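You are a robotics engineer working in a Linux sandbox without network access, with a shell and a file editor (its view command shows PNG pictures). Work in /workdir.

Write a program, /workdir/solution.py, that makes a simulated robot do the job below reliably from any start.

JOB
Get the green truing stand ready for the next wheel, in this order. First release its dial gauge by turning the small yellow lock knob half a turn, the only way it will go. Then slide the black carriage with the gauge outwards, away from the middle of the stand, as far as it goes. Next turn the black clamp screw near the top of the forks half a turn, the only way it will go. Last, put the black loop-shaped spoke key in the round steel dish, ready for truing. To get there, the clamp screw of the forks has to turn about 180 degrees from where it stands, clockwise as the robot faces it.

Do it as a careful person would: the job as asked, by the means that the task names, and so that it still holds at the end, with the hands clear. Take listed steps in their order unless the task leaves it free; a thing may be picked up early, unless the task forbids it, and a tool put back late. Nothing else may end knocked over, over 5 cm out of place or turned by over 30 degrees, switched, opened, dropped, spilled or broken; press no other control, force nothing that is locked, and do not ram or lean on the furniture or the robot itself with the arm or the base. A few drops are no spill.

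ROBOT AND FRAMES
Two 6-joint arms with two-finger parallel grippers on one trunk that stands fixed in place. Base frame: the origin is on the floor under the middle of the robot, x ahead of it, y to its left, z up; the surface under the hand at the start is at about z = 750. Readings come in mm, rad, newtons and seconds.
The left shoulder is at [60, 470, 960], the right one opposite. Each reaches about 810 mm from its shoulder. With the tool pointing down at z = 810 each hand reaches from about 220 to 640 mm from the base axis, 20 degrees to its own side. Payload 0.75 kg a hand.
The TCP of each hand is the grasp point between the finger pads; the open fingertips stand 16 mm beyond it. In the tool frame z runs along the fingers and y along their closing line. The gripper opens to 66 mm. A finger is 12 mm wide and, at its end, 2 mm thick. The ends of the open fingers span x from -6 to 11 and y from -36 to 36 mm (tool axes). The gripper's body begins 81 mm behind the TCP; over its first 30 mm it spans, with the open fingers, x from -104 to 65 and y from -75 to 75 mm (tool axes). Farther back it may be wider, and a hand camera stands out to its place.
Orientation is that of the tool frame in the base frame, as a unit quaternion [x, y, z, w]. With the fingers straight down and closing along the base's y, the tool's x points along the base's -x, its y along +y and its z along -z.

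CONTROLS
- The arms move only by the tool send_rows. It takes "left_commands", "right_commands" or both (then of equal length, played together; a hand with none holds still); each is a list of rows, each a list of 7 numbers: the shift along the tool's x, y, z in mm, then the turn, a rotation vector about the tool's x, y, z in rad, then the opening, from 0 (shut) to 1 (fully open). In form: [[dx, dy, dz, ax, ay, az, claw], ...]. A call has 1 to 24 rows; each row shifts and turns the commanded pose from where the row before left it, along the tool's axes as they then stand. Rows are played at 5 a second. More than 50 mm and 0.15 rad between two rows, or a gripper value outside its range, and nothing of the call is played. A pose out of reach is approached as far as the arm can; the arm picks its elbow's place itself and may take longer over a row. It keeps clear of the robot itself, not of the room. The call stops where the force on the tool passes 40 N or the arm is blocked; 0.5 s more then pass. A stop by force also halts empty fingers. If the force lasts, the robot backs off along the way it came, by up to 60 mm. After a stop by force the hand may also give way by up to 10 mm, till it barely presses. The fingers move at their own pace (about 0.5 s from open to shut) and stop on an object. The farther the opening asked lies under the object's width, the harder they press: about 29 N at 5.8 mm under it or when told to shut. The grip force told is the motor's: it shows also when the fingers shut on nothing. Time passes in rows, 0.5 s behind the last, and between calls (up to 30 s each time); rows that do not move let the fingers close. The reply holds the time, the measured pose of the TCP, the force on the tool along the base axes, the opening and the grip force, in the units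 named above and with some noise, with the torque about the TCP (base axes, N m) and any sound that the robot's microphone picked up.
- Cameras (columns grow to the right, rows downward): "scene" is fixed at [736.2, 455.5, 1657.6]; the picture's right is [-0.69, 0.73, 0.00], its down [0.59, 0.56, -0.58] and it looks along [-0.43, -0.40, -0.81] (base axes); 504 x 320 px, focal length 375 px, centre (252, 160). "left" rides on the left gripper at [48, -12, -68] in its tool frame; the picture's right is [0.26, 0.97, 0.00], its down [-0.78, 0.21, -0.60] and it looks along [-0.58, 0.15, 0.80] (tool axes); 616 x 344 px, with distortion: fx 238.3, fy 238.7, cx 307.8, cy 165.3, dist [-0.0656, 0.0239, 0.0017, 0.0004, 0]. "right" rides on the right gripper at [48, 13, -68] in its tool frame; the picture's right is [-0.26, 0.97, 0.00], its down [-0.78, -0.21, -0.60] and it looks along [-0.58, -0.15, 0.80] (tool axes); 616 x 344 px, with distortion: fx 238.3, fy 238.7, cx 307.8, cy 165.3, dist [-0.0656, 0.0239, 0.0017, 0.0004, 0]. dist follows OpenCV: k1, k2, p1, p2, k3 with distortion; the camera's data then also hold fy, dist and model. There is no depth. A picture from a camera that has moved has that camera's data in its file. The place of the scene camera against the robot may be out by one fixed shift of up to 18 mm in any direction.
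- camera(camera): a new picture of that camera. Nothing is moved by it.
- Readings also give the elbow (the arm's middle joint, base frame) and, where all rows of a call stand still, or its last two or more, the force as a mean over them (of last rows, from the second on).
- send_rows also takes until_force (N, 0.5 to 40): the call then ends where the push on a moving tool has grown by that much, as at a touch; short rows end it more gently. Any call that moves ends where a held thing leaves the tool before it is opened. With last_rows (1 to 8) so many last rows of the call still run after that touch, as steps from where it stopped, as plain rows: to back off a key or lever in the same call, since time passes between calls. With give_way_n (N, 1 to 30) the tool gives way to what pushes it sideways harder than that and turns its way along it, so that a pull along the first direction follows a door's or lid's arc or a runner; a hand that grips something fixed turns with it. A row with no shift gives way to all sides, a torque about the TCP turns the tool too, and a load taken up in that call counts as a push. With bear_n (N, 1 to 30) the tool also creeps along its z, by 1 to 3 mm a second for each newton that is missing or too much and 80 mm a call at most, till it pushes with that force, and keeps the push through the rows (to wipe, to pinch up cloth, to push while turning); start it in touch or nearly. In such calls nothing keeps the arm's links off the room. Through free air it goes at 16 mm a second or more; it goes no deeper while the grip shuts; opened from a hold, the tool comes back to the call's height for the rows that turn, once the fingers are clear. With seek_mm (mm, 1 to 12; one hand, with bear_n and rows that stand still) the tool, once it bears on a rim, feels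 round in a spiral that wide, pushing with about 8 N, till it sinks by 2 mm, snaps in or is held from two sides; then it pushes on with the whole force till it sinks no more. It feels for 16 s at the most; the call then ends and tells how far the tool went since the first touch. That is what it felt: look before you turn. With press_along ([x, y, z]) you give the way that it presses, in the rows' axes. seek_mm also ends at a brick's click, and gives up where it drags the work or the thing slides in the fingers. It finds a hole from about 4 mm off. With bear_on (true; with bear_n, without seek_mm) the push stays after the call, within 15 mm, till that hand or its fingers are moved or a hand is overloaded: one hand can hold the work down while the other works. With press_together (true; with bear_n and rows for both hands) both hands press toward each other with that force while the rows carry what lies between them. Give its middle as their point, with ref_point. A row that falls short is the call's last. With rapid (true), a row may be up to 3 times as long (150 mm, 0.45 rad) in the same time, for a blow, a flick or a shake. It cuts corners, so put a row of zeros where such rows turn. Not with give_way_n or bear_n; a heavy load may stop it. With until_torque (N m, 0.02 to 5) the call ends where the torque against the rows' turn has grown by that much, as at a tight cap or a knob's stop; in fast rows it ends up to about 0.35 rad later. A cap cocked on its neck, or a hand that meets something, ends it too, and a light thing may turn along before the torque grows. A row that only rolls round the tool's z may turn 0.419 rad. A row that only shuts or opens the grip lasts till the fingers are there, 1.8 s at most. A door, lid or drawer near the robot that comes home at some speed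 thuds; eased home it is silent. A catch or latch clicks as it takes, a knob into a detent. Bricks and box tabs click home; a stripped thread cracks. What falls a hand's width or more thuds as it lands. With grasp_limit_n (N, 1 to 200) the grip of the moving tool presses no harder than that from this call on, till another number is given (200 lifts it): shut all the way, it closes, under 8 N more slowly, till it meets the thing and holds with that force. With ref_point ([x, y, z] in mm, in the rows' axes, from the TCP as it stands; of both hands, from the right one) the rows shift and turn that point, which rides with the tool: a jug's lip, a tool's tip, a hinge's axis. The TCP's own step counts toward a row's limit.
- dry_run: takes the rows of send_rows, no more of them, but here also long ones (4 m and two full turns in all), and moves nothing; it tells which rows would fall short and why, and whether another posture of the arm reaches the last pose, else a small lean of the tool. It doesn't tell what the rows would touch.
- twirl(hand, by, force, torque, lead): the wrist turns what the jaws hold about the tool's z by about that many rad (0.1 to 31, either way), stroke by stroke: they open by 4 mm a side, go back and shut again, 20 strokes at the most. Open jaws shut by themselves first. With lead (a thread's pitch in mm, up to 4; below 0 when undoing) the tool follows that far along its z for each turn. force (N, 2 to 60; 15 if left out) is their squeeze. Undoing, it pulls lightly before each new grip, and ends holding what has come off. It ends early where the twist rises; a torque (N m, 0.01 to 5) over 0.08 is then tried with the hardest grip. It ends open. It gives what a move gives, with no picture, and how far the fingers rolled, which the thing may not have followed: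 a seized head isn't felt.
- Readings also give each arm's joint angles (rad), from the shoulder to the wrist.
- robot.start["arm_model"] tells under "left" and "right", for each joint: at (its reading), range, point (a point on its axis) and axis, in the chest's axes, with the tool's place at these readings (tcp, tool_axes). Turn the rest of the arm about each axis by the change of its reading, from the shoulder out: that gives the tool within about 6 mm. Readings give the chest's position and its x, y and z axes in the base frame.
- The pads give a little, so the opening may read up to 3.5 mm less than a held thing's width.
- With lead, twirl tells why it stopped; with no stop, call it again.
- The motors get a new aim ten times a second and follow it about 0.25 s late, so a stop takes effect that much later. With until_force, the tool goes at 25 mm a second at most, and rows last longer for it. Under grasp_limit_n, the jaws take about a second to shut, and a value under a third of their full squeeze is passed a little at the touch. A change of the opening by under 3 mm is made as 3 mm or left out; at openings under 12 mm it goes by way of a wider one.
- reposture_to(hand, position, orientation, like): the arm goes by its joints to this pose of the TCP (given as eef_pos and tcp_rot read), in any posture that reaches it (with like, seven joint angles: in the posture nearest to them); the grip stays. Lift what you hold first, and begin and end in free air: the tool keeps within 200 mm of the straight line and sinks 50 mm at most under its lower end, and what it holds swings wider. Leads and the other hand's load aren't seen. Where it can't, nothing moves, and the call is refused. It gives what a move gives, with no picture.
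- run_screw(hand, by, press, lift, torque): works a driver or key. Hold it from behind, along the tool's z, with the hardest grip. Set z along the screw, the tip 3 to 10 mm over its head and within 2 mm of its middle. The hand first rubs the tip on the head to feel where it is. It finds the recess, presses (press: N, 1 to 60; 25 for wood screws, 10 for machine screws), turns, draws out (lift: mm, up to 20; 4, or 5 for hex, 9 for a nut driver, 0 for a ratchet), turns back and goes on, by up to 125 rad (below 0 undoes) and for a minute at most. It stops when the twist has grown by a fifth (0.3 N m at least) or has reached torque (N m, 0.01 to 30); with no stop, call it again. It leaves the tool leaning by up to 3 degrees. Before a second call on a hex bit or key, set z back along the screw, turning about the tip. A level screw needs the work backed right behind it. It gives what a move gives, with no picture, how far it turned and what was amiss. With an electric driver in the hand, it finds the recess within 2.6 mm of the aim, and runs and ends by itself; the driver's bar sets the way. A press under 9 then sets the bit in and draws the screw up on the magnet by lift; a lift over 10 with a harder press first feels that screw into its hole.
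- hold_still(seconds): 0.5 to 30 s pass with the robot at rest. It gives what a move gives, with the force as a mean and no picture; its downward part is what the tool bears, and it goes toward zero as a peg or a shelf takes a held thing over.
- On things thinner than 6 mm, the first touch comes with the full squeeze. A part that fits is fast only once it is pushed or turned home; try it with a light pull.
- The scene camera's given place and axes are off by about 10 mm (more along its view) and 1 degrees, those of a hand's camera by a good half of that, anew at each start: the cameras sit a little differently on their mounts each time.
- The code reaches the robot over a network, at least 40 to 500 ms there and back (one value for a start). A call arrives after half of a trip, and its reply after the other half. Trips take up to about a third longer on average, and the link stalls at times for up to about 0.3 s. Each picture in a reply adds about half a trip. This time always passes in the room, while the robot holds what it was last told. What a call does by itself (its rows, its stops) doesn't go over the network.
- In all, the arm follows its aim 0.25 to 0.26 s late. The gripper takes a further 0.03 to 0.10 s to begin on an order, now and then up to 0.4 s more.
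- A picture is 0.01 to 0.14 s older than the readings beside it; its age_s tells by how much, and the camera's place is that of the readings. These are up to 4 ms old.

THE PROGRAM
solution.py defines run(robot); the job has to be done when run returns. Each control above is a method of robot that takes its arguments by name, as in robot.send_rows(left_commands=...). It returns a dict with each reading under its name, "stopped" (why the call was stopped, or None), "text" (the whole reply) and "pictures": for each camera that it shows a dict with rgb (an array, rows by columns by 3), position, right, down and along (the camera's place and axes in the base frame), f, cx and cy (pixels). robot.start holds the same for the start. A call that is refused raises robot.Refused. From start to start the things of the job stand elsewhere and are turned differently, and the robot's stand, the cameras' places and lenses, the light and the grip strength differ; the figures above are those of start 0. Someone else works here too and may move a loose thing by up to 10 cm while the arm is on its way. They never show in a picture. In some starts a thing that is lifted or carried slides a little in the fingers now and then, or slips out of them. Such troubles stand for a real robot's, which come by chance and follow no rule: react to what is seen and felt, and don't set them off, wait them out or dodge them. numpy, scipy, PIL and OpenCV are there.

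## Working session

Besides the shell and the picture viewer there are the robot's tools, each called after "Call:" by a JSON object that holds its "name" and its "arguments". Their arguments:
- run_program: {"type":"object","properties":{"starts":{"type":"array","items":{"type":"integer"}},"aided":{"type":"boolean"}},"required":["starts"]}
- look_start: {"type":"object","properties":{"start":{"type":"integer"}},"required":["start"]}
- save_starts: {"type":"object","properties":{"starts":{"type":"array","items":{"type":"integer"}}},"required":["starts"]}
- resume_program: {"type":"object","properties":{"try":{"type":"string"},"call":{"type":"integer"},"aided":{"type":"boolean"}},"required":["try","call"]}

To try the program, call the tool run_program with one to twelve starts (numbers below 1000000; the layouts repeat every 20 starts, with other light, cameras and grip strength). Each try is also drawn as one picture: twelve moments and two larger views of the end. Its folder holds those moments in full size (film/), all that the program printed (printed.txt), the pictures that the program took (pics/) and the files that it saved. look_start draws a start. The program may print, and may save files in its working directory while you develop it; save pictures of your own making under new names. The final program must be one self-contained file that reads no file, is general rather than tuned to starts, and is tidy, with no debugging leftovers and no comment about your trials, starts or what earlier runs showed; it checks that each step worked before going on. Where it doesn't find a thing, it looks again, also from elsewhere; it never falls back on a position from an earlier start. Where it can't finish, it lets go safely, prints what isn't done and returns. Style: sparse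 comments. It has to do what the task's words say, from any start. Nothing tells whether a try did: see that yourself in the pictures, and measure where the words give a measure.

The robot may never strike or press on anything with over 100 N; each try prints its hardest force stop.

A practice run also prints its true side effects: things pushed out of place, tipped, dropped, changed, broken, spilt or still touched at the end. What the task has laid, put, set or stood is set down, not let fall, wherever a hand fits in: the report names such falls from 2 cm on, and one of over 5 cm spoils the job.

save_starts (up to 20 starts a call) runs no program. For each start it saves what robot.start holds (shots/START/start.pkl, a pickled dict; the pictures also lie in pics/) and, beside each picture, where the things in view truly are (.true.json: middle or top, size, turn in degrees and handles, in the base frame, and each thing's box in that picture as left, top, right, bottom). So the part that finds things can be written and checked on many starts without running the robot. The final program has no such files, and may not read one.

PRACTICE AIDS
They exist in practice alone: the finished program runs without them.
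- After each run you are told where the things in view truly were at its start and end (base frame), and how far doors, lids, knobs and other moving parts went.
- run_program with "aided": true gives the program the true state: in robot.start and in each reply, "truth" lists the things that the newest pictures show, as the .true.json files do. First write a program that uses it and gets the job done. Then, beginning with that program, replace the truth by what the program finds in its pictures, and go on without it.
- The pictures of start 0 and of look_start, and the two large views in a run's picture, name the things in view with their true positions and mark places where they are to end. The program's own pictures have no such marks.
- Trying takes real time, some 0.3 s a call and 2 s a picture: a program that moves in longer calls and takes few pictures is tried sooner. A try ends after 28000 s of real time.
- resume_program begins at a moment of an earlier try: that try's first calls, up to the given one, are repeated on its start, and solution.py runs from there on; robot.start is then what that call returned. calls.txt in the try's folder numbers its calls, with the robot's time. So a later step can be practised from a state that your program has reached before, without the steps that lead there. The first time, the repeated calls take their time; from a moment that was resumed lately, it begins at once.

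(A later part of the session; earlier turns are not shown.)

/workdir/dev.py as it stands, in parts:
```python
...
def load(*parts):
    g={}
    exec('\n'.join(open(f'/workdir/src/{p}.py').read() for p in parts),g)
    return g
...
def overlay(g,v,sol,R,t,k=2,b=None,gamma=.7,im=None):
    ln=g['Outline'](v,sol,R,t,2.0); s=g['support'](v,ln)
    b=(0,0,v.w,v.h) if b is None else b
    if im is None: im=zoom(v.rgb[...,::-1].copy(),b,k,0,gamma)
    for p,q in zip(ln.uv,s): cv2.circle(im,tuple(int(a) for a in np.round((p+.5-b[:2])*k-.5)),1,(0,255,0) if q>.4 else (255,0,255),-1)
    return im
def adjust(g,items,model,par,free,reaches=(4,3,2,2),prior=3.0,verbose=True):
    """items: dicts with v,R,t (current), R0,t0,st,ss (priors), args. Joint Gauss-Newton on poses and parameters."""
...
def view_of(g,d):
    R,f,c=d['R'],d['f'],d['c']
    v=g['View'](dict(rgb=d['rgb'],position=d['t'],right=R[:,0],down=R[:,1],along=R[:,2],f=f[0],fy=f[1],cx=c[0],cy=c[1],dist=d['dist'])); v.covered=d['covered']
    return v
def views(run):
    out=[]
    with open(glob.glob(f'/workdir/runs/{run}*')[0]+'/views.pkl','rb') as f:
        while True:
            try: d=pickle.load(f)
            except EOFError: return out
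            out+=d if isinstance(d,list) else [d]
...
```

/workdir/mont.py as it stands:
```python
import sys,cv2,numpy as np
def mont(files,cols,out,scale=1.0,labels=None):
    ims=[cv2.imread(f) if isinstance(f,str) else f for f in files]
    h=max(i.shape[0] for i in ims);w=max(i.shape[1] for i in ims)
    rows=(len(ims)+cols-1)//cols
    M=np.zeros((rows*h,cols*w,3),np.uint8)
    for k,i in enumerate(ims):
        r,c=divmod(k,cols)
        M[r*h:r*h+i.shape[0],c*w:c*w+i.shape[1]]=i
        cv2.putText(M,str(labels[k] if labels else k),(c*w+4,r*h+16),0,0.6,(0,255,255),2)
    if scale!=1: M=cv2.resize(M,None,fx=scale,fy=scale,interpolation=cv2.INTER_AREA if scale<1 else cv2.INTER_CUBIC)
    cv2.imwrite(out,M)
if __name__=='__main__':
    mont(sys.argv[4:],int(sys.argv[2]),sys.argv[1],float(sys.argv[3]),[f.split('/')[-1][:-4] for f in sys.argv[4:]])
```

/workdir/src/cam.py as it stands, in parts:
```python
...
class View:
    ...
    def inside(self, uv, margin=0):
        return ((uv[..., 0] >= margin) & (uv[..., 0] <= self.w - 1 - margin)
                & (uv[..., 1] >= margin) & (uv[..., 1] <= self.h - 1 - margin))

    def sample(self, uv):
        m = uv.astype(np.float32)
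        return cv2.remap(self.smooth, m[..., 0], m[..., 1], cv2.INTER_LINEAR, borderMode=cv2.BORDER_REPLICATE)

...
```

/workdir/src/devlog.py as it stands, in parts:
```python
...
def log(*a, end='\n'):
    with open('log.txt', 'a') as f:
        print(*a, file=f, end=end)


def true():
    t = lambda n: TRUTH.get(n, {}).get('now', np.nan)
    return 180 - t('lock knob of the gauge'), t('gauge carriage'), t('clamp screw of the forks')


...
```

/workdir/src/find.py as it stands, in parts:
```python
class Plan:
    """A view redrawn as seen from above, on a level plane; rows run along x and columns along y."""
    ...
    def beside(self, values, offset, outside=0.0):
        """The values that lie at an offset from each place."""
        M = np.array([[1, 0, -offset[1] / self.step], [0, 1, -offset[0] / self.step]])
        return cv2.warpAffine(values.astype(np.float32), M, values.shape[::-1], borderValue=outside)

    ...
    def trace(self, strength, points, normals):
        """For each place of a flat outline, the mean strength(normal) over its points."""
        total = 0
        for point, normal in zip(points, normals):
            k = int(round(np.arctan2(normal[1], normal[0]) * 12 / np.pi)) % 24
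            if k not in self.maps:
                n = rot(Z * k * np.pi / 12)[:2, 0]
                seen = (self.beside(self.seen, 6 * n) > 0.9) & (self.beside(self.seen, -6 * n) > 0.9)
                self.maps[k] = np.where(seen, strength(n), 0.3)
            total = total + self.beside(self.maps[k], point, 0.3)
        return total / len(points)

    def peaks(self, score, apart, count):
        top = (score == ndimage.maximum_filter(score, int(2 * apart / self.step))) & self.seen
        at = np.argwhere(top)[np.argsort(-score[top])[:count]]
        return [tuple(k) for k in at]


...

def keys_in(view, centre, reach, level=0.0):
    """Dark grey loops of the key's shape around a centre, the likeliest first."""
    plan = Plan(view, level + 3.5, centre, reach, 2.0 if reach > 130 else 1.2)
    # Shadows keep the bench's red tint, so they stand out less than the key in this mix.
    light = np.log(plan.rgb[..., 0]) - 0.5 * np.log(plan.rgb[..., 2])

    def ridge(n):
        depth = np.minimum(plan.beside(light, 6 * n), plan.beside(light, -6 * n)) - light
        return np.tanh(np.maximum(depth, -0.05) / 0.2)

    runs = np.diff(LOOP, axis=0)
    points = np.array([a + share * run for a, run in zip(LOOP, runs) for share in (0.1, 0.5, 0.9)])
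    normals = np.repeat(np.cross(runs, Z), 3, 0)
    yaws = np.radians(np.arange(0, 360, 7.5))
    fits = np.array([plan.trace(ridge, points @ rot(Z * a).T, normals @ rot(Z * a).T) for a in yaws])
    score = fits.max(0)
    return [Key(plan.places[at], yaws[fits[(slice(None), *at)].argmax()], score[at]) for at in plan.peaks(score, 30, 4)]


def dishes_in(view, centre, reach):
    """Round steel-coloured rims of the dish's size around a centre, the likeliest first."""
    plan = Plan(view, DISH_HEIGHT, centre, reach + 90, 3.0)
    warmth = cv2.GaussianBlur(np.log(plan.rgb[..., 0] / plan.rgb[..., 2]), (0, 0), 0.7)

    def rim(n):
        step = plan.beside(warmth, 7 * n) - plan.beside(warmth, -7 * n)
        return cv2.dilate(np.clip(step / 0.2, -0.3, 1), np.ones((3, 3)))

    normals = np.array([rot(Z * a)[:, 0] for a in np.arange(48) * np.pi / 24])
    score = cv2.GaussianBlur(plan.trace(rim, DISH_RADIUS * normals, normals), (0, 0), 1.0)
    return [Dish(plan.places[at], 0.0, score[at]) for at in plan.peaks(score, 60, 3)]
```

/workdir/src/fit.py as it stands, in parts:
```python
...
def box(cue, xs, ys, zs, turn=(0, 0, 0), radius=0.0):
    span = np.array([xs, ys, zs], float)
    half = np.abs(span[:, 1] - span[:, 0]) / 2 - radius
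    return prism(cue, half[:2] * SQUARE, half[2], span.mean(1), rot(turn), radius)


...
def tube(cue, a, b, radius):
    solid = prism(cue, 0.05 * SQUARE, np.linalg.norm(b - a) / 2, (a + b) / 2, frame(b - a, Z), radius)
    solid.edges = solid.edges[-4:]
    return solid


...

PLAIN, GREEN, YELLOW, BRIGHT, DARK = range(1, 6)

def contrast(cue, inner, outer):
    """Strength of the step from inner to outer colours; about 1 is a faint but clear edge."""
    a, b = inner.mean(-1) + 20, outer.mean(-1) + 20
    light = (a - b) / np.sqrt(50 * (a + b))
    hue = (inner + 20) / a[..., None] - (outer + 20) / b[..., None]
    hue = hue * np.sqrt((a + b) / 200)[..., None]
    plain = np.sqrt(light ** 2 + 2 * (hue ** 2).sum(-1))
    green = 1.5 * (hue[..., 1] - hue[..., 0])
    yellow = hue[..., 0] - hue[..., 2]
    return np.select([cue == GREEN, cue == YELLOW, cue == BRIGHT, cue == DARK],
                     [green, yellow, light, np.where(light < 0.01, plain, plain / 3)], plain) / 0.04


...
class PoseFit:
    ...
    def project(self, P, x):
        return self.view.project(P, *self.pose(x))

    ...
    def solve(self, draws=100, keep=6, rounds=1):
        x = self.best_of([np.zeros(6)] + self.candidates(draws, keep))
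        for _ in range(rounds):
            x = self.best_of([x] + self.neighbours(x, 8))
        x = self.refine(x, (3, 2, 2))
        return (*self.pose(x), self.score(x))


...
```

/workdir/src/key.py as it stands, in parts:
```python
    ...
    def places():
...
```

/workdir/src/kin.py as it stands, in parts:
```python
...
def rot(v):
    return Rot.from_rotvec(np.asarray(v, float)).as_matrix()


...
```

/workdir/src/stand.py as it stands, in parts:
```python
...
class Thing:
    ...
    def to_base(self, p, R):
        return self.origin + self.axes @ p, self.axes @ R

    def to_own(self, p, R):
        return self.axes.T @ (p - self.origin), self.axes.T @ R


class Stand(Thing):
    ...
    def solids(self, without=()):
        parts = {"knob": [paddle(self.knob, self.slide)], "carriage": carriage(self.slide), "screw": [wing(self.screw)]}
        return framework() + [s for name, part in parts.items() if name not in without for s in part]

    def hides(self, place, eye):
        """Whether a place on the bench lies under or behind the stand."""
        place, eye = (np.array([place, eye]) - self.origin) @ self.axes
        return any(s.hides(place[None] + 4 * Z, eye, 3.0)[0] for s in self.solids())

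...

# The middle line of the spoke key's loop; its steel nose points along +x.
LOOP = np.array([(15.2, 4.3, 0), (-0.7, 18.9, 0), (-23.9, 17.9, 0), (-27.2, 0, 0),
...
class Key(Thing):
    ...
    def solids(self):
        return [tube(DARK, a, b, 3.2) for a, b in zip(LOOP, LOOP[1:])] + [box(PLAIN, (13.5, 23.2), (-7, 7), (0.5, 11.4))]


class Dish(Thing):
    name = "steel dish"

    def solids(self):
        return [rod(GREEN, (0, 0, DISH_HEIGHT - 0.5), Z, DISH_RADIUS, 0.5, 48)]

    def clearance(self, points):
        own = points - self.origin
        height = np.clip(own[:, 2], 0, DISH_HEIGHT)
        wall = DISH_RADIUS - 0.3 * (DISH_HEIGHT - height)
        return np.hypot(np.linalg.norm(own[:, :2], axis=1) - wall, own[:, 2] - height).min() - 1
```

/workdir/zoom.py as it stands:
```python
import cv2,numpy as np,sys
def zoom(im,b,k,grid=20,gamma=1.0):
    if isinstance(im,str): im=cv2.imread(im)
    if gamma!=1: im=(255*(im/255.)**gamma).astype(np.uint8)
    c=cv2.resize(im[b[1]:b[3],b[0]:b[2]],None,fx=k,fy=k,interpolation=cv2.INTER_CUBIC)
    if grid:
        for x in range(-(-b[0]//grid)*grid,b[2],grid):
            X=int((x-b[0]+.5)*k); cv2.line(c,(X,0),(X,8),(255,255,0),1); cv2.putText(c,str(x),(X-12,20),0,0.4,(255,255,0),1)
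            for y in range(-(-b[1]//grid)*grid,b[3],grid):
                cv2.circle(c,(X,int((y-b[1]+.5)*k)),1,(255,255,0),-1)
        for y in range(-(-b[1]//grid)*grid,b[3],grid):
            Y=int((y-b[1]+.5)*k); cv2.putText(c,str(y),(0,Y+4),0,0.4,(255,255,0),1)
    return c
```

View /workdir/v/a.png

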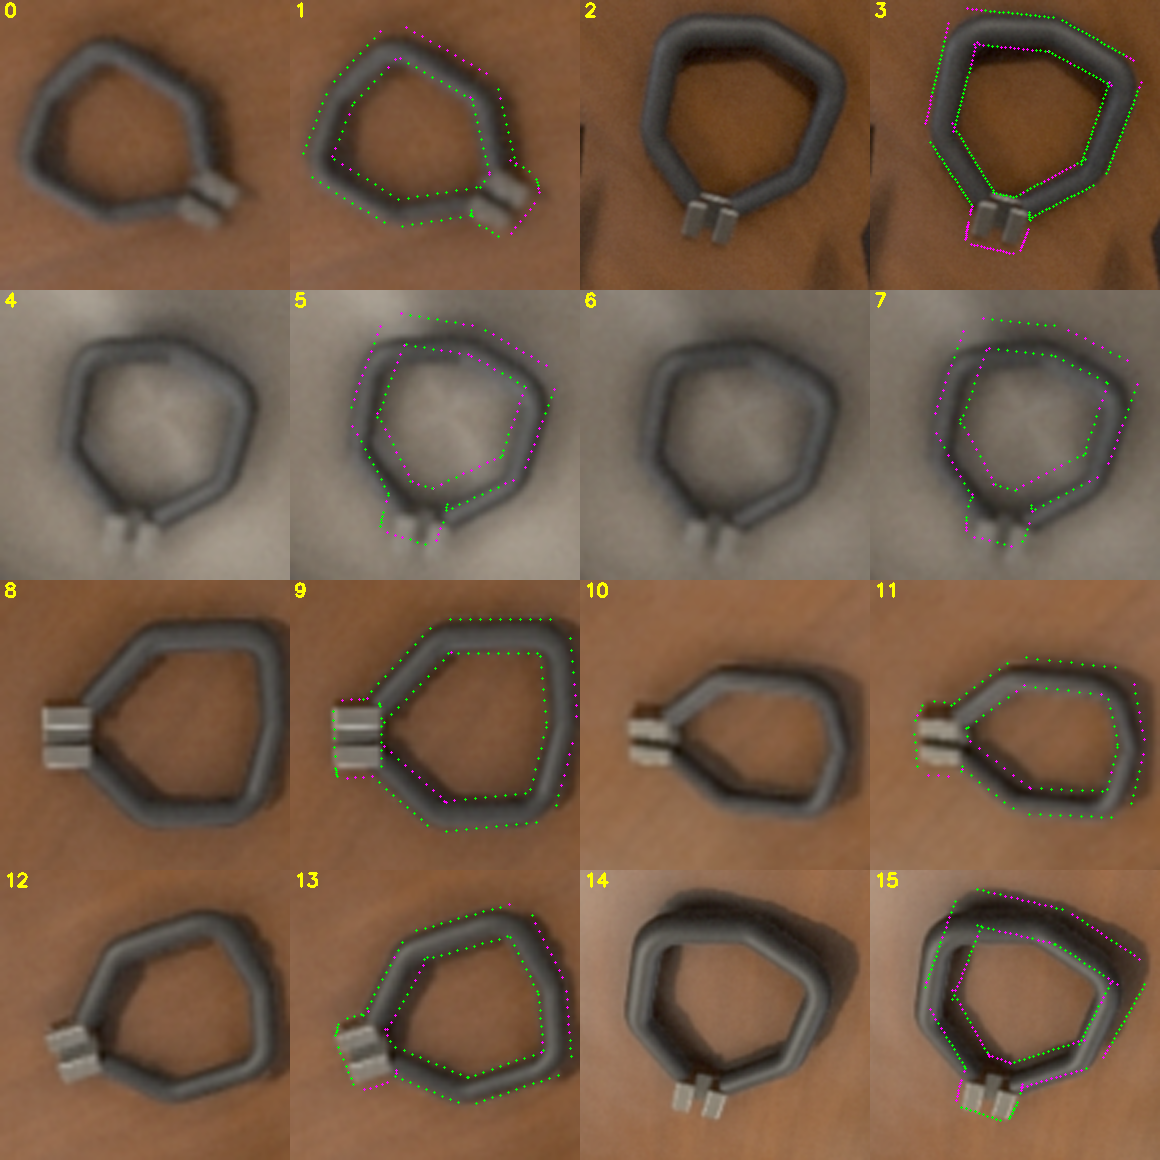

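```bash
cd /workdir && cat > t22.py <<'E'
from dev import *
g=load('kin','cam','fit','hand','stand','find')
ims=[]
for run,idx in (('012_start23',(0,2,3)),('012_start27',(0,3)),('012_start39',(3,))):
    V=[d for d in views(run) if d['tag']=='spot' and d['finder']=='keys_in']
    for i in idx:
        d=V[i];v=view_of(g,d);K=d['truth']['spoke key'];lv=13*(K['centre'][2]>760)
        k=g['keys_in'](v,K['centre'],60,lv)[0]
        P=g['Plan'](v,3.2+lv,k.origin,38,0.4);r=P.rgb
        n=lambda a:cv2.cvtColor((255*np.clip((a-np.percentile(a,1))/(np.percentile(a,99)-np.percentile(a,1)),0,1)).astype(np.uint8),cv2.COLOR_GRAY2BGR)
        ims+=[np.clip(r[...,::-1]*1.4,0,255).astype(np.uint8),n(np.log(r[...,0]/r[...,2])),n(r[...,0]-r[...,2])]
        print(np.log(r[...,0]/r[...,2]).min(),np.median(np.log(r[...,0]/r[...,2])))
mont(ims,6,'v/a.png')
print([ (t['name'],t.get('size')) for t in json.load(open('shots/0/pics/000_scene.true.json'))['things']])
E
python t22.py
```

```text
0.06975314 0.8099169
-0.03958121 0.9647075
0.026366977 0.22704808
0.07019742 0.84861255
0.110160686 0.802287
0.057308648 0.6444392
[('lock knob of the gauge', None), ('gauge carriage', None), ('clamp screw of the forks', None), ('spoke key', [55.0, 47.0, 12.0]), ('steel parts dish', [150.0, 146.0, 42.0]), ('moving fork', None), ('gauge plunger', None), ('truing stand', [280.0, 310.0, 259.0])]
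```

View /workdir/v/a.png

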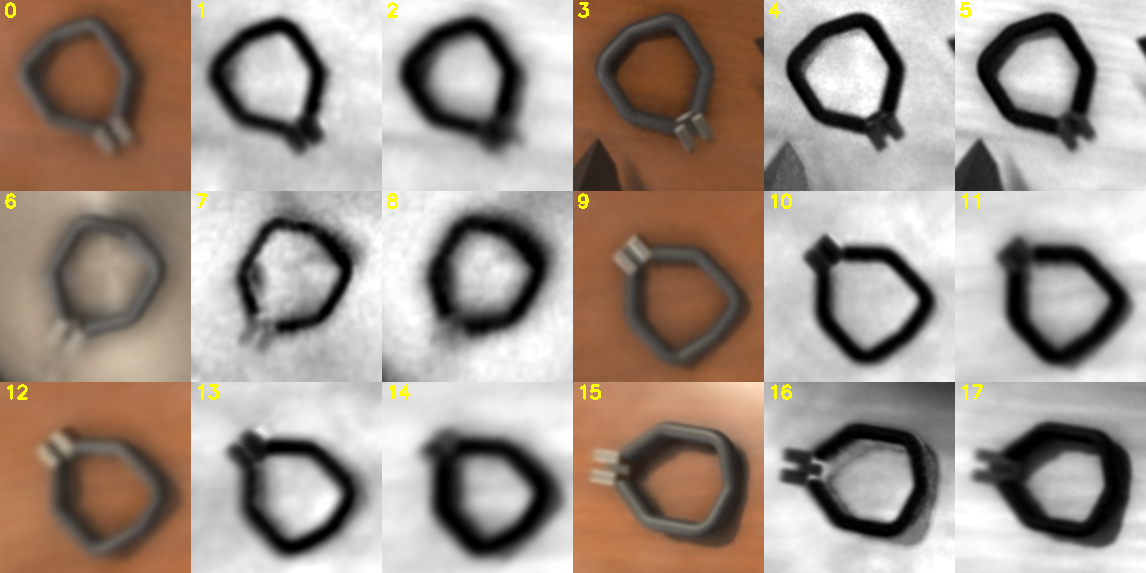

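```bash
cd /workdir && python - <<'E'
import re
p='src/fit.py';s=open(p).read()
s=s.replace("PLAIN, GREEN, YELLOW, BRIGHT, DARK = range(1, 6)","PLAIN, GREEN, YELLOW, GREY, BRIGHT, DARK = range(1, 7)")
s=s.replace("""    return np.select([cue == GREEN, cue == YELLOW, cue == BRIGHT, cue == DARK],
                     [green, yellow, light, np.where(light < 0.01, plain, plain / 3)], plain) / 0.04""","""    return np.select([cue == GREEN, cue == YELLOW, cue == GREY, cue == BRIGHT, cue == DARK],
                     [green, yellow, -yellow, light, np.where(light < 0.01, plain, plain / 3)], plain) / 0.04""")
open(p,'w').write(s)
E
cat > t23.py <<'E'
from dev import *
g=load('kin','cam','fit','hand','stand','find')
Z=np.eye(3)[2]
def model(p):
    L=np.array([(p['x0'],p['y0'],0),(p['x1'],p['y1'],0),(-23.9,17.9,0),(p['x3'],0,0),(-23.9,-17.9,0),(p['x1'],-p['y1'],0),(p['x0'],-p['y0'],0)])+3.2*Z
    return [g['tube'](g['GREY'],a,b,p['r']) for a,b in zip(L,L[1:])]+[g['box'](None,(13.5,23.2),(-7,7),(0.5,11.4))]
par=dict(x0=15.2,y0=4.3,x1=-.7,y1=18.9,x3=-27.2,r=3.0)
g['Key'].solids=lambda self:model(par)
items=[]
for run,idx in (('012_start23',(0,1,2)),('012_start27',(0,3,4,8)),('012_start39',(0,1,3,8,10,20))):
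    V=[d for d in views(run) if d['tag']=='spot' and d['finder']=='keys_in']
    for i in idx:
        d=V[i];v=view_of(g,d);K=d['truth']['spoke key']
        k=g['keys_in'](v,K['centre'],60)[0]
        t0,R0=k.to_own(v.t,v.R)
        t,R,sc=g['fit_thing'](v,k,np.array([3,3,6.]),6.)
        print(run[-2:],i,'h%.0f'%(v.t[2]-750),'%.2f'%sc,'dz %.1f'%(t[2]-v.t[2]),np.degrees(g['rotvec'](R@v.R.T))[:2].round(1),'yaw %.0f'%((np.degrees(k.yaw)-K['yaw']+180)%360-180),end=' ')
        S=g['Stand'](d['truth'].get('truing stand',{'centre':[0,0,0]})['centre'],0);S.knob,S.slide=np.pi,40
        ts,Rs=S.to_own(v.t,v.R);Rs,ts,s2=g['PoseFit'](v,S.solids(),Rs,ts,ts,3.5,14.).solve(200,8,3)
        print('| stand %.2f dz %.1f'%(s2,ts[2]+750-v.t[2]),np.degrees(g['rotvec'](Rs@v.R.T)).round(1))
        t,R=k.to_own(t,R);items.append(dict(v=v,R=R,t=t,R0=R,t0=t,st=4,ss=15))
adjust(g,items,model,par,list(par))
E
python t23.py
```

```text
23 0 h232 0.60 dz 0.0 [-0.3 -0.4] yaw -8 | stand 0.55 dz 3.1 [-1.5  1.4  6. ]
23 1 h144 0.66 dz 2.5 [0.1 0.4] yaw -7 | stand 0.00 dz 0.0 [0. 0. 0.]
23 2 h106 0.63 dz 0.5 [0.1 0.2] yaw -8 | stand 0.00 dz 0.0 [0. 0. 0.]
27 0 h242 0.61 dz -0.3 [-0.1  0. ] yaw 4 | stand 0.68 dz -2.2 [-1.  -0.8 -4.2]
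27 3 h244 0.52 dz -2.0 [-0.5 -0.5] yaw 5 | stand 0.70 dz -3.6 [-0.9 -1.2 -4. ]
27 4 h245 0.47 dz -0.4 [0.2 0.2] yaw 5 | stand 0.74 dz -0.1 [-0.2 -1.1 -4.1]
27 8 h244 0.63 dz -0.2 [-0.2  0.2] yaw 4 | stand 0.68 dz -3.1 [-1.1 -0.9 -4.3]
39 0 h219 0.57 dz -0.4 [-0.1 -0.4] yaw -2 | stand 0.76 dz -1.0 [-0.5 -0.6  2.5]
39 1 h120 0.44 dz -1.5 [ 0.3 -0.3] yaw -7 | stand 0.77 dz 1.5 [0.6 0.1 3.4]
39 3 h119 0.45 dz -1.4 [ 0.6 -0.1] yaw -7 | stand 0.74 dz 0.5 [0.5 0.1 3.5]
39 8 h118 0.44 dz -3.2 [1.  0.1] yaw -8 | stand 0.75 dz -1.7 [0.6 0.  3.5]
39 10 h118 0.44 dz -2.6 [0.6 0. ] yaw -7 | stand 0.74 dz -0.5 [ 0.6 -0.1  3.5]
39 20 h219 0.57 dz -0.1 [-0.1 -0.4] yaw -3 | stand 0.75 dz -0.9 [-0.4 -0.6  2.7]
x0=14.14(2.18) y0=3.22(2.14) x1=-0.93(0.54) y1=18.01(0.32) x3=-28.90(0.46) r=2.83(0.07)
```

```bash
cd /workdir && for r in runs/010* runs/012* runs/013*; do echo $r; grep -h "sight" $r/log.txt | sed -n '1p;8p;$p' | cut -c1-100; done; cat > t24.py <<'E'
from dev import *
g=load('kin','cam','fit','hand','stand','find')
for s in range(40):
    d=pickle.load(open(f'shots/{s}/start.pkl','rb'))
    th={t['name']:t for t in json.load(open(f'shots/{s}/pics/000_scene.true.json'))['things']}
    S=g['Stand'](th['truing stand']['centre'],0);v=g['View'](d['pictures']['right'])
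    p=np.array(d['right_eef_pos']);Rt=g['Rot'].from_quat(d['right_tcp_rot']).as_matrix()
    R,t=Rt.T@v.R,Rt.T@(v.t-p)
    R,t,sm=g['PoseFit'](v,g['fingers'](66),R,t,t,0.5,4.0).solve(40,3)
    v.R,v.t=Rt@R,p+Rt@t
    ts,Rs=S.to_own(v.t,v.R);Rs,ts,s2=g['PoseFit'](v,S.solids(),Rs,ts,ts,3.5,14.).solve(200,8,3)
    print(s,'%.2f dz %.0f'%(s2,ts[2]+750-v.t[2]),np.degrees(g['rotvec'](Rs@v.R.T)).round(1),end='\n' if s%2 else ' | ')
E
python t24.py
```

```text
runs/010_start19
    sight 0.74 [ 0.1 -0.4 -0.3] [-0.1 -1.   4. ] true [0. 0. 0.]
    sight 0.67 [ 0.3 -3.3 -1.1] [-0.1 -0.6  3.8] true [94.7 -0.   0. ]
    sight 0.63 [ 8.8 -7.6  4.2] [-4.6  0.7 -1.7] true [180.   40.  184.7]
runs/012_start23
    sight 0.70 W [-4.3 -2.1  3.7] [-1.8  4.6  5.3]
    sight 0.68  [-3.7 -3.5  4.4] [-0.6  4.5  5.3]
    sight 0.59  [-6.4 -2.9  6.2] [-2.3  0.1  0.6]
runs/012_start27
    sight 0.74 W [-7.7  3.9 -3.3] [ 0.9 -3.7 -2.9]
    sight 0.66  [-8.7  3.9 -6.2] [-0.  -3.6 -2.6]
    sight 0.62  [-9.4 17.3  2.2] [ 0.5 -1.   2.9]
runs/012_start39
    sight 0.75 W [ 3.7 -6.   0.9] [-0.8 -1.2  4.2]
    sight 0.67  [ 3.9 -7.4 -0.2] [-0.9 -1.1  4. ]
    sight 0.65  [ 13.4 -12.6   2.4] [-4.1 -0.7 -1.7]
runs/013_start39
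    sight 0.75 W [ 3.8 -6.   0.9] [-0.9 -1.2  4.2]
    sight 0.63  [ 2.3 -8.7 -1.5] [-0.3 -1.   4.2]
    sight 0.54  [ 3.6 -7.7  0.9] [-1.  -1.4  4.1]
0 0.73 dz -3 [1.6 1.5 2.8] | 1 0.66 dz -7 [-0.7 -1.7 -0.2]
2 0.68 dz -7 [-0.6  0.6  1.7] | 3 0.74 dz -4 [-2.   0.5  2.8]
4 0.73 dz 0 [1.2 3.2 1. ] | 5 0.70 dz 5 [ 3.3  0.  -4. ]
6 0.77 dz -2 [ 1.5  0.2 -2.2] | 7 0.63 dz -2 [-0.1 -2.6 -1. ]
8 0.62 dz -4 [ 2.5 -0.7 -2. ] | 9 0.70 dz 0 [0.9 1.2 0.9]
10 0.68 dz -1 [0.1 2.7 3.4] | 11 0.63 dz -7 [-2.9 -1.6 -1.5]
12 0.74 dz -1 [2.6 1.7 0.6] | 13 0.61 dz -9 [ 1.  -3.3  1.2]
14 0.67 dz 4 [ 1.5  1.7 -2.6] | 15 0.66 dz -6 [ 1.5 -0.7 -2.9]
16 0.74 dz -4 [-0.3  0.  -2.2] | 17 0.71 dz 0 [ 0.9 -0.4  1.1]
18 0.62 dz 2 [ 0.2 -0.  -2.3] | 19 0.73 dz -5 [-0.1  0.8  4.8]
20 0.68 dz -4 [1.2 1.6 2.7] | 21 0.71 dz -8 [-0.7 -1.4 -0.3]
22 0.73 dz -7 [-0.4  0.1  1.8] | 23 0.66 dz 3 [-1.8  0.5  2.3]
24 0.69 dz 2 [1.4 3.2 0.9] | 25 0.73 dz -2 [ 2.8  0.3 -3.4]
26 0.69 dz -2 [ 1.4  0.3 -2.2] | 27 0.68 dz -8 [-1.  -2.8 -0.9]
28 0.58 dz 4 [ 2.4 -0.8 -3. ] | 29 0.70 dz -2 [0.6 1.4 0.7]
30 0.66 dz -5 [-0.4  3.   3.3] | 31 0.66 dz -6 [-2.6 -1.5 -0.8]
32 0.75 dz -2 [2.9 1.6 1. ] | 33 0.72 dz -9 [ 0.8 -3.1  0.7]
34 0.69 dz -1 [ 1.3  1.7 -1.6] | 35 0.61 dz -0 [ 1.2 -0.9 -3. ]
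36 0.72 dz -4 [-0.5  0.4 -2.2] | 37 0.76 dz -4 [ 1.4 -0.4  0.8]
38 0.71 dz -5 [ 0.5  0.2 -1.2] | 39 0.71 dz -4 [-0.6  1.1  4.3]
```

```bash
cd /workdir && cat > t25.py <<'E'
from dev import *
g=load('kin','cam','fit','hand','stand','find')
ims=[]
for run,idx in (('012_start27',(0,8)),('012_start39',(0,3,10)),('012_start23',(0,))):
    V=[d for d in views(run) if d['tag']=='spot' and d['finder']=='keys_in']
    for i in idx:
        d=V[i];v=view_of(g,d);K=d['truth']['spoke key']
        S=g['Stand'](d['truth'].get('truing stand',{'centre':[0,0,0]})['centre'],0);S.knob,S.slide=np.pi,40
        ts,Rs=S.to_own(v.t,v.R);Rs,ts,s2=g['PoseFit'](v,S.solids(),Rs,ts,ts,3.5,14.).solve(200,8,3)
        v.t,v.R=S.to_base(ts,Rs)
        k=g['Key'](K['centre'],np.radians(K['yaw']))
        a=np.arange(-35,35.01,.2);P=np.stack(np.meshgrid(a,a,[3.2]),-1)[:,:,0]@k.axes.T+k.origin
        r=v.sample(v.project(P))+12;h=np.log(r[...,0]/r[...,2])
        im=cv2.cvtColor((255*np.clip((h-h.min())/(np.median(h)-h.min()),0,1)).astype(np.uint8),cv2.COLOR_GRAY2BGR)
        kk=g['keys_in'](v,K['centre'],60)[0];o=k.axes.T@(kk.origin-k.origin);print(o,np.degrees(kk.yaw-k.yaw)%360)
        cv2.polylines(im,[np.round((g['LOOP'][:,:2]+o[:2]+35)*5).astype(np.int32)],False,(0,0,255),1)
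        for x in range(-30,31,10):
            for y in range(-30,31,10): cv2.circle(im,((x+35)*5,(y+35)*5),1,(0,200,0),-1)
        ims.append(im)
mont(ims,3,'v/a.png')
E
python t25.py
```

```text
[2.46 1.07 0.  ] 357.5
[3.38 0.3  0.  ] 357.5
[4.77 0.5  0.  ] 358.5
[4.77 0.5  0.  ] 358.5
[4.77 0.5  0.  ] 358.5
[ 6.35 -3.6   0.  ] 6.000000000000002
```

View /workdir/v/a.png

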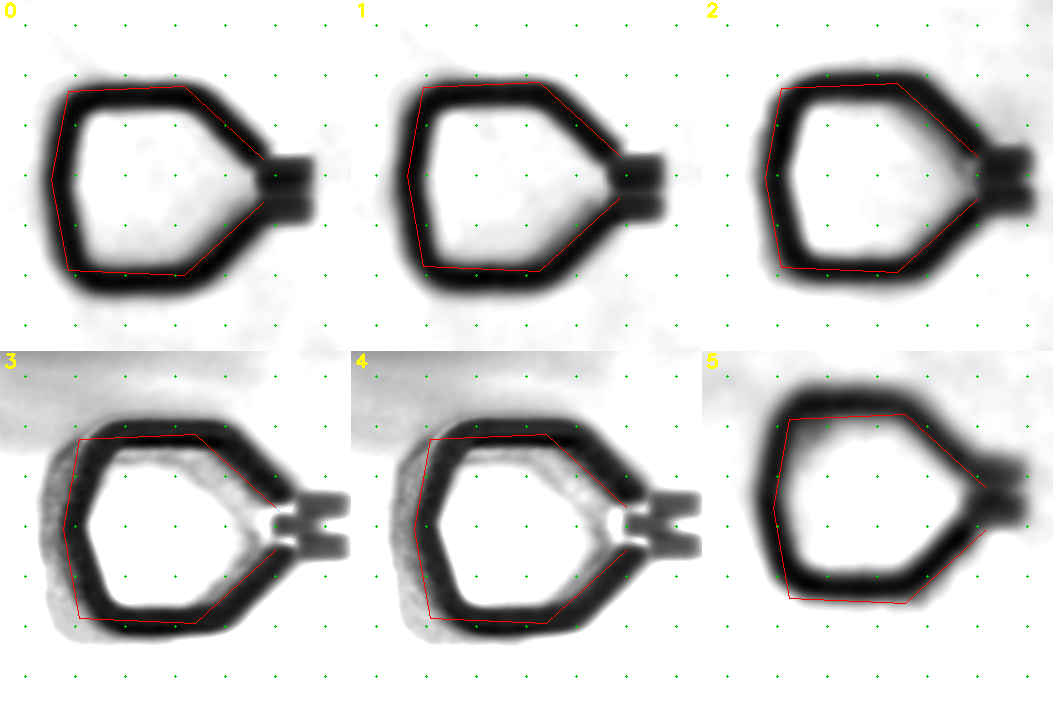

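```bash
cd /workdir && cat > t26.py <<'E'
from dev import *
g=load('kin','cam','fit','hand','stand','find')
def loop(p):
    H=[(p['x%d'%i],p['y%d'%i],p['z%d'%i]) for i in range(3)]
    return np.array(H+[(p['x3'],0,p['z3'])]+[(x,-y,z) for x,y,z in H[::-1]])
def model(p):
    L=loop(p)
    return [g['tube'](g['GREY'],a,b,p['r']) for a,b in zip(L,L[1:])]+[g['box'](None,(16,27),(-7,7),(0.5,12))]
par=dict(x0=18.,y0=4.3,z0=6,x1=3.,y1=18.9,z1=5,x2=-19.,y2=17.9,z2=4,x3=-24.,z3=3,r=2.9)
items=[]
for run,idx in (('012_start23',(0,1,2)),('012_start27',(0,3,4)),('012_start39',(0,1,3))):
    V=[d for d in views(run) if d['tag']=='spot' and d['finder']=='keys_in']
    for i in idx:
        d=V[i];v=view_of(g,d);K=d['truth']['spoke key']
        S=g['Stand'](d['truth'].get('truing stand',{'centre':[0,0,0]})['centre'],0);S.knob,S.slide=np.pi,40
        ts,Rs=S.to_own(v.t,v.R);Rs,ts,s2=g['PoseFit'](v,S.solids(),Rs,ts,ts,3.5,14.).solve(200,8,3)
        k=g['Key'](K['centre'],np.radians(K['yaw']))
        if s2>.5:
            t,R=S.to_base(ts,Rs);tw=R@v.R.T;v.t,v.R=t,R;st,ss=.3,1.5
        else:
            v.R=tw@v.R;kk=g['keys_in'](v,K['centre'],60)[0];v.t=v.t+k.origin+k.axes@[3.5,0,0]-kk.origin;st,ss=1.,4.
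        t0,R0=k.to_own(v.t,v.R)
        R,t,sc=g['PoseFit'](v,model(par),R0,t0,np.zeros(3),st,ss+1).solve()
        items.append(dict(v=v,R=R,t=t,R0=R0,t0=t0,st=st,ss=ss));print(K['centre'],t0.round(),'%.2f'%sc)
adjust(g,items,model,par,list(par),reaches=(4,3,2,2,2,2))
ims=[]
for it in items:
    v,R,t=it['v'],it['R'],it['t'];print('%.2f'%g['support'](v,g['Outline'](v,model(par),R,t)).mean(),end=' ')
    c=v.project(np.zeros(3),R,t).astype(int);r=int(36*240/np.linalg.norm(t))
    b=np.array([max(c[0]-r,0),max(c[1]-r,0),min(c[0]+r,616),min(c[1]+r,344)])
    ims.append(overlay(g,v,model(par),R,t,110/r,b))
mont(ims,5,'v/a.png')
E
python t26.py
```

```text
[328.0, 281.0, 754.0] [-46.  82. 235.] 0.10
[328.0, 281.0, 754.0] [-26. -17. 144.] 0.62
[328.0, 281.0, 754.0] [-25. -16. 106.] 0.62
[307.0, 60.0, 754.0] [ 34. -53. 240.] 0.59
[307.0, 60.0, 754.0] [ -38. -168.  241.] 0.55
[307.0, 60.0, 754.0] [-149. -105.  245.] 0.51
[424.0, 148.0, 754.0] [-26. -80. 218.] 0.56
[424.0, 148.0, 754.0] [-91.  -9. 121.] 0.53
[424.0, 148.0, 754.0] [-89.  -6. 119.] 0.54
x0=18.61(2.24) y0=4.95(2.15) z0=5.91(1.59) x1=4.91(0.94) y1=17.91(0.28) z1=6.80(1.33) x2=-17.54(0.80) y2=17.93(0.32) z2=6.66(1.35) x3=-21.90(0.79) z3=3.52(1.50) r=2.81(0.07)
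0.83 0.80 0.80 0.81 0.89 0.84 0.77 0.67 0.70 
```

View /workdir/v/a.png

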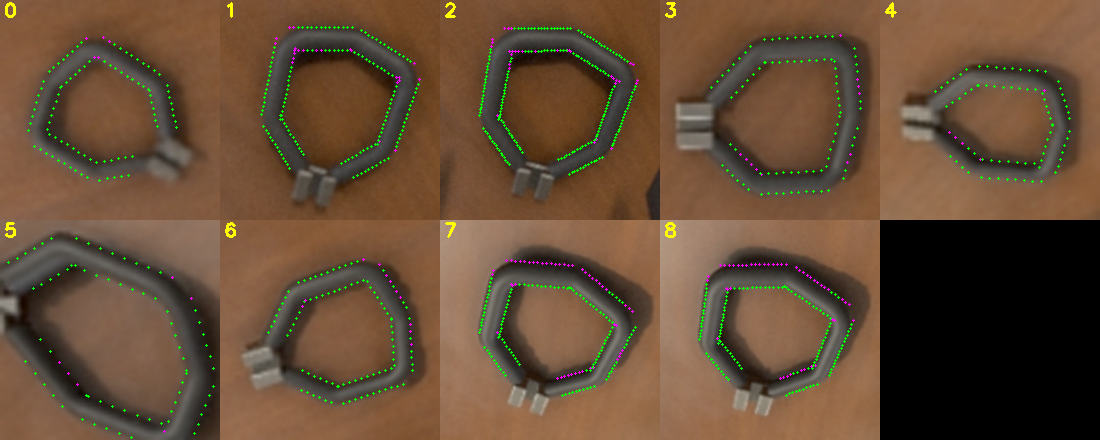

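```bash
cd /workdir && sed -i "s/^par=dict.*/par=dict(x0=18.,y0=4.3,z0=5.7,x1=3.,y1=18.,z1=4.7,x2=-19.,y2=17.9,z2=3.3,x3=-24.,z3=3,r=2.9)/; s/par,list(par),reaches/par,[n for n in par if n[0]!='z'],reaches/" t26.py && python t26.py | tail -2
```

```text
x0=18.83(2.23) y0=5.09(2.12) x1=5.48(0.88) y1=18.19(0.24) x2=-16.65(0.78) y2=18.40(0.31) x3=-21.79(0.73) r=2.86(0.08)
0.15 0.79 0.78 0.78 0.85 0.78 0.75 0.64 0.66 
```

```bash
cd /workdir && python - <<'E'
p='src/stand.py';s=open(p).read()
a=s.index("# The middle line of the spoke key");b=s.index("class Dish")
s=s[:a]+'''# The middle line of the spoke key's loop, which rests on its taller steel nose at +x.
LOOP = np.array([(16.3, 5, 5.8), (3, 18.2, 5), (-19.2, 18.4, 3.8), (-24.3, 0, 3.2),
                 (-19.2, -18.4, 3.8), (3, -18.2, 5), (16.3, -5, 5.8)])
DISH_RADIUS, DISH_HEIGHT, DISH_FLOOR = 74.0, 42.0, 13.5


class Key(Thing):
    level = 0.0

    def solids(self):
        loop = LOOP + self.level * Z
        nose = box(None, (15, 25), (-7, 7), (self.level, self.level + 12))
        return [tube(GREY, a, b, 2.9) for a, b in zip(loop, loop[1:])] + [nose]


'''+s[b:]
s=s.replace('''    name = "steel dish"

''','')
open(p,'w').write(s)
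p='src/find.py';s=open(p).read()
a=s.index("def keys_in");b=s.index("def dishes_in")
s=s[:a]+'''def keys_in(view, centre, reach, level=0.0):
    """Dark grey loops of the key's shape around a centre, the likeliest first."""
    plan = Plan(view, level + 4.5, centre, reach + 30, 2.0 if reach > 130 else 1.2)
    # Shadows keep the bench's red tint, so they stand out less than the key in this mix.
    light = np.log(plan.rgb[..., 0]) - MIX * np.log(plan.rgb[..., 2])
    aside = np.clip(ASIDE * np.linalg.norm(view.t - centre) / view.f[0], 6, 10)

    def ridge(n):
        depth = np.minimum(plan.beside(light, aside * n), plan.beside(light, -aside * n)) - light
        return np.tanh(np.maximum(depth, -0.05) / SAT)

    runs = np.diff(LOOP, axis=0)
    points = np.array([a + share * run for a, run in zip(LOOP, runs) for share in (0.1, 0.5, 0.9)])
    normals = np.repeat(np.cross(runs, Z), 3, 0)
    yaws = np.radians(np.arange(0, 360, 7.5))
    fits = np.array([plan.trace(ridge, points @ rot(Z * a).T, normals @ rot(Z * a).T) for a in yaws])
    score = fits.max(0)
    return [Key(plan.places[at], yaws[fits[(slice(None), *at)].argmax()], score[at]) for at in plan.peaks(score, 30, 4)]


MIX, ASIDE, SAT, UNSEEN = 0.5, 3.0, 0.2, 0.15


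'''+s[b:]
s=s.replace("np.where(seen, strength(n), 0.3)","np.where(seen, strength(n), UNSEEN)").replace("self.beside(self.maps[k], point, 0.3)","self.beside(self.maps[k], point, UNSEEN)")
open(p,'w').write(s)
E
cat > t27.py <<'E'
from dev import *
g=load('kin','cam','fit','hand','stand','find')
D=[]
for s in range(40):
    d=pickle.load(open(f'shots/{s}/start.pkl','rb'))
    th={t['name']:t for t in json.load(open(f'shots/{s}/pics/000_scene.true.json'))['things']}
    S=g['stand_in'](g['View'](d['pictures']['scene']))
    D.append((g['View'](d['pictures']['scene']),th,S))
for par in eval(sys.argv[1]):
    g['MIX'],g['ASIDE'],g['SAT'],g['UNSEEN']=par;out=[]
    for v,th,S in D:
        K=np.array(th['spoke key']['centre'])
        ks=[k for k in g['keys_in'](v,np.array([420,200,750]),250) if not S.hides(k.origin,v.t)]
        good=[k.score for k in ks if np.linalg.norm(k.origin-K)<80];bad=[k.score for k in ks if np.linalg.norm(k.origin-K)>=80]
        out.append((max(good+[0]),max(bad+[0])))
    o=np.array(out);print(par,'top1',(o[:,0]>o[:,1]).sum(),'good',np.sort(o[:,0])[[0,1,2,5,20]],'bad',np.sort(o[:,1])[[20,35,38,39]],'margin',np.sort(o[:,0]/(o[:,1]+1e-9))[:5],flush=True)
E
(python t27.py "[(.5,3,.2,.15),(.5,3,.1,.15),(.3,3,.2,.15)]" > /tmp/a.txt & python t27.py "[(.7,3,.1,.15),(.5,2,.2,.15),(0,3,.3,.15)]" > /tmp/b.txt; wait; cat /tmp/a.txt /tmp/b.txt)
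```

```text
(0.5, 3, 0.2, 0.15) top1 39 good [0.23 0.25 0.29 0.41 0.65] bad [0.   0.26 0.29 0.31] margin [1.   2.13 2.2  2.24 2.27]
(0.5, 3, 0.1, 0.15) top1 40 good [0.4  0.41 0.46 0.62 0.86] bad [0.27 0.33 0.35 0.37] margin [1.32 1.36 1.72 2.06 2.23]
(0.3, 3, 0.2, 0.15) top1 40 good [0.36 0.38 0.41 0.62 0.77] bad [0.   0.3  0.31 0.38] margin [1.22 1.63 1.84 2.02 2.2 ]
(0.7, 3, 0.1, 0.15) top1 38 good [0.   0.   0.26 0.35 0.69] bad [0.25 0.32 0.34 0.38] margin [0.   0.   1.05 1.08 1.2 ]
(0.5, 2, 0.2, 0.15) top1 38 good [0.   0.   0.19 0.28 0.53] bad [0.17 0.21 0.25 0.25] margin [0.   0.   1.32 1.77 1.83]
(0, 3, 0.3, 0.15) top1 40 good [0.35 0.38 0.42 0.57 0.76] bad [0.   0.31 0.32 0.4 ] margin [1.21 1.75 1.86 1.95 2.15]
```

```bash
cd /workdir && cat > t28.py <<'E'
from dev import *
g=load('kin','cam','fit','hand','stand','find')
D=[]
for run in ('012_start23','012_start27','012_start39'):
    last=None
    for i,d in enumerate(views(run)):
        if d['tag']=='spot' and (last is None or min(np.linalg.norm(d['t']-l) for l in last)>15 or run[-1]=='3'):
            last=(last or [])+[d['t']];D.append((run[-2:],i,view_of(g,d),d))
g['MIX'],g['ASIDE'],g['SAT'],g['UNSEEN']=eval(sys.argv[1])
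for run,i,v,d in D:
    T=d['truth'];K=T.get('spoke key');C=T.get('steel parts dish');out='%s %3d h%3.0f'%(run,i,v.t[2]-750)
    if K and v.inside(v.project(K['centre']),10) and K['centre'][2]<757:
        ks=g['keys_in'](v,np.array(K['centre']),200);k=ks[0];y0=k.yaw;sc=g['fit_thing'](v,k,np.array([2,2,6.]),5.)
        w=lambda y:(np.degrees(y)-K['yaw']+180)%360-180
        out+=' key %.2f/%.2f d%3.0f yaw %3.0f>%3.0f fit %.2f dz %4.1f'%(k.score,ks[1].score,np.linalg.norm((k.origin-K['centre'])[:2]),w(y0),w(k.yaw),sc[2],sc[0][2]-v.t[2])
        k=ks[1];out+=' false %.2f'%g['fit_thing'](v,k,np.array([2,2,6.]),5.)[2]
    if C and v.inside(v.project(np.r_[C['centre'][:2],763]),10):
        k=g['keys_in'](v,np.r_[C['centre'][:2],750],35,13.5)[0];k.level=13.5
        out+=' | dish%s %.2f fit %.2f'%('*' if K and 760<K['centre'][2]<775 else ' ',k.score,g['fit_thing'](v,k,np.array([2,2,6.]),5.)[2])
    if len(out)>14: print(out)
E
(python t28.py "(.3,3,.2,.15)" > /tmp/a.txt & python t28.py "(.5,3,.14,.15)" > /tmp/b.txt; wait; cat /tmp/a.txt; echo; cat /tmp/b.txt | cut -c1-27,75-)
```

```text
23  12 h236 | dish  0.21 fit 0.00
23  14 h232 key 0.81/0.26 d  6 yaw  -2> -3 fit 0.60 dz  0.3 false 0.10 | dish  0.30 fit 0.07
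23  15 h144 key 0.72/0.27 d  2 yaw  -9> -8 fit 0.67 dz  2.4 false 0.07 | dish  0.16 fit 0.04
23  16 h106 key 0.76/0.27 d 11 yaw 118>116 fit 0.38 dz -1.2 false 0.10 | dish  0.15 fit 0.04
23  17 h156 | dish  0.38 fit 0.10
23  18 h224 | dish* 0.76 fit 0.37
23  20 h231 | dish* 0.76 fit 0.39
23  21 h226 | dish* 0.70 fit 0.33
23  22 h232 | dish* 0.73 fit 0.30
23  23 h238 | dish* 0.72 fit 0.40
23  24 h230 | dish* 0.31 fit 0.11
23  25 h238 | dish* 0.74 fit 0.44
23  27 h224 | dish* 0.83 fit 0.24

23  12 h236 | dish  0.21 fi
23  14 h232 key 0.88/0.27 dish  0.32 fit 0.08
23  15 h144 key 0.83/0.34 dish  0.17 fit 0.04
23  16 h106 key 0.85/0.28 dish  0.16 fit 0.03
23  17 h156 | dish  0.38 fi
23  18 h224 | dish* 0.80 fi
23  20 h231 | dish* 0.80 fi
23  21 h226 | dish* 0.73 fi
23  22 h232 | dish* 0.77 fi
23  23 h238 | dish* 0.77 fi
23  24 h230 | dish* 0.31 fi
23  25 h238 | dish* 0.80 fi
23  27 h224 | dish* 0.86 fi
23  28 h232 | dish* 0.18 fi
23  30 h238 | dish* 0.82 fi
23  32 h239 | dish* 0.77 fi
23  33 h228 | dish* 0.22 fi
23  35 h235 | dish* 0.73 fi
23  36 h240 | dish* 0.73 fi
23  37 h232 | dish* 0.33 fi
23  38 h239 | dish* 0.76 fi
23  40 h228 | dish* 0.78 fi
23  41 h232 | dish* 0.21 fi
23  43 h238 | dish* 0.83 fi
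23  45 h238 | dish* 0.76 fi
23  46 h226 | dish* 0.22 fi
23  48 h232 | dish* 0.73 fi
23  49 h240 | dish* 0.73 fi
23  50 h229 | dish* 0.26 fi
23  51 h236 | dish* 0.80 fi
23  53 h225 | dish* 0.77 fi
23  54 h230 | dish* 0.18 fi
27  12 h244 | dish  0.22 fi
27  14 h242 key 0.96/0.37 d
27  15 h239 key 0.28/0.28 dish  0.18 fit 0.02
27  16 h240 key 0.22/0.19 dish  0.21 fit 0.03
27  17 h244 key 0.84/0.36 dish  0.21 fit 0.04
27  18 h245 key 0.85/0.23 dish  0.22 fit 0.06
27  19 h244 | dish  0.24 fi
27  20 h233 | dish  0.21 fi
27  21 h237 | dish  0.18 fi
27  26 h235 key 0.88/0.37 d
39  19 h224 | dish  0.25 fi
39  21 h219 key 0.95/0.29 dish  0.25 fit 0.07
39  22 h120 key 0.87/0.30 dish  0.35 fit 0.13
39  23 h222 key 0.92/0.28 dish  0.34 fit 0.10
39  27 h 82 key 0.89/0.34 dish  0.33 fit 0.08
39  28 h222 key 0.92/0.29 dish  0.33 fit 0.08Traceback (most recent call last):
  File "/workdir/t28.py", line 18, in <module>
    k=g['keys_in'](v,np.r_[C['centre'][:2],750],35,13.5)[0];k.level=13.5
      ~~~~~~~~~~~~~~~~~~~~~~~~~~~~~~~~~~~~~~~~~~~~~~~~~~^^^
IndexError: list index out of range
```

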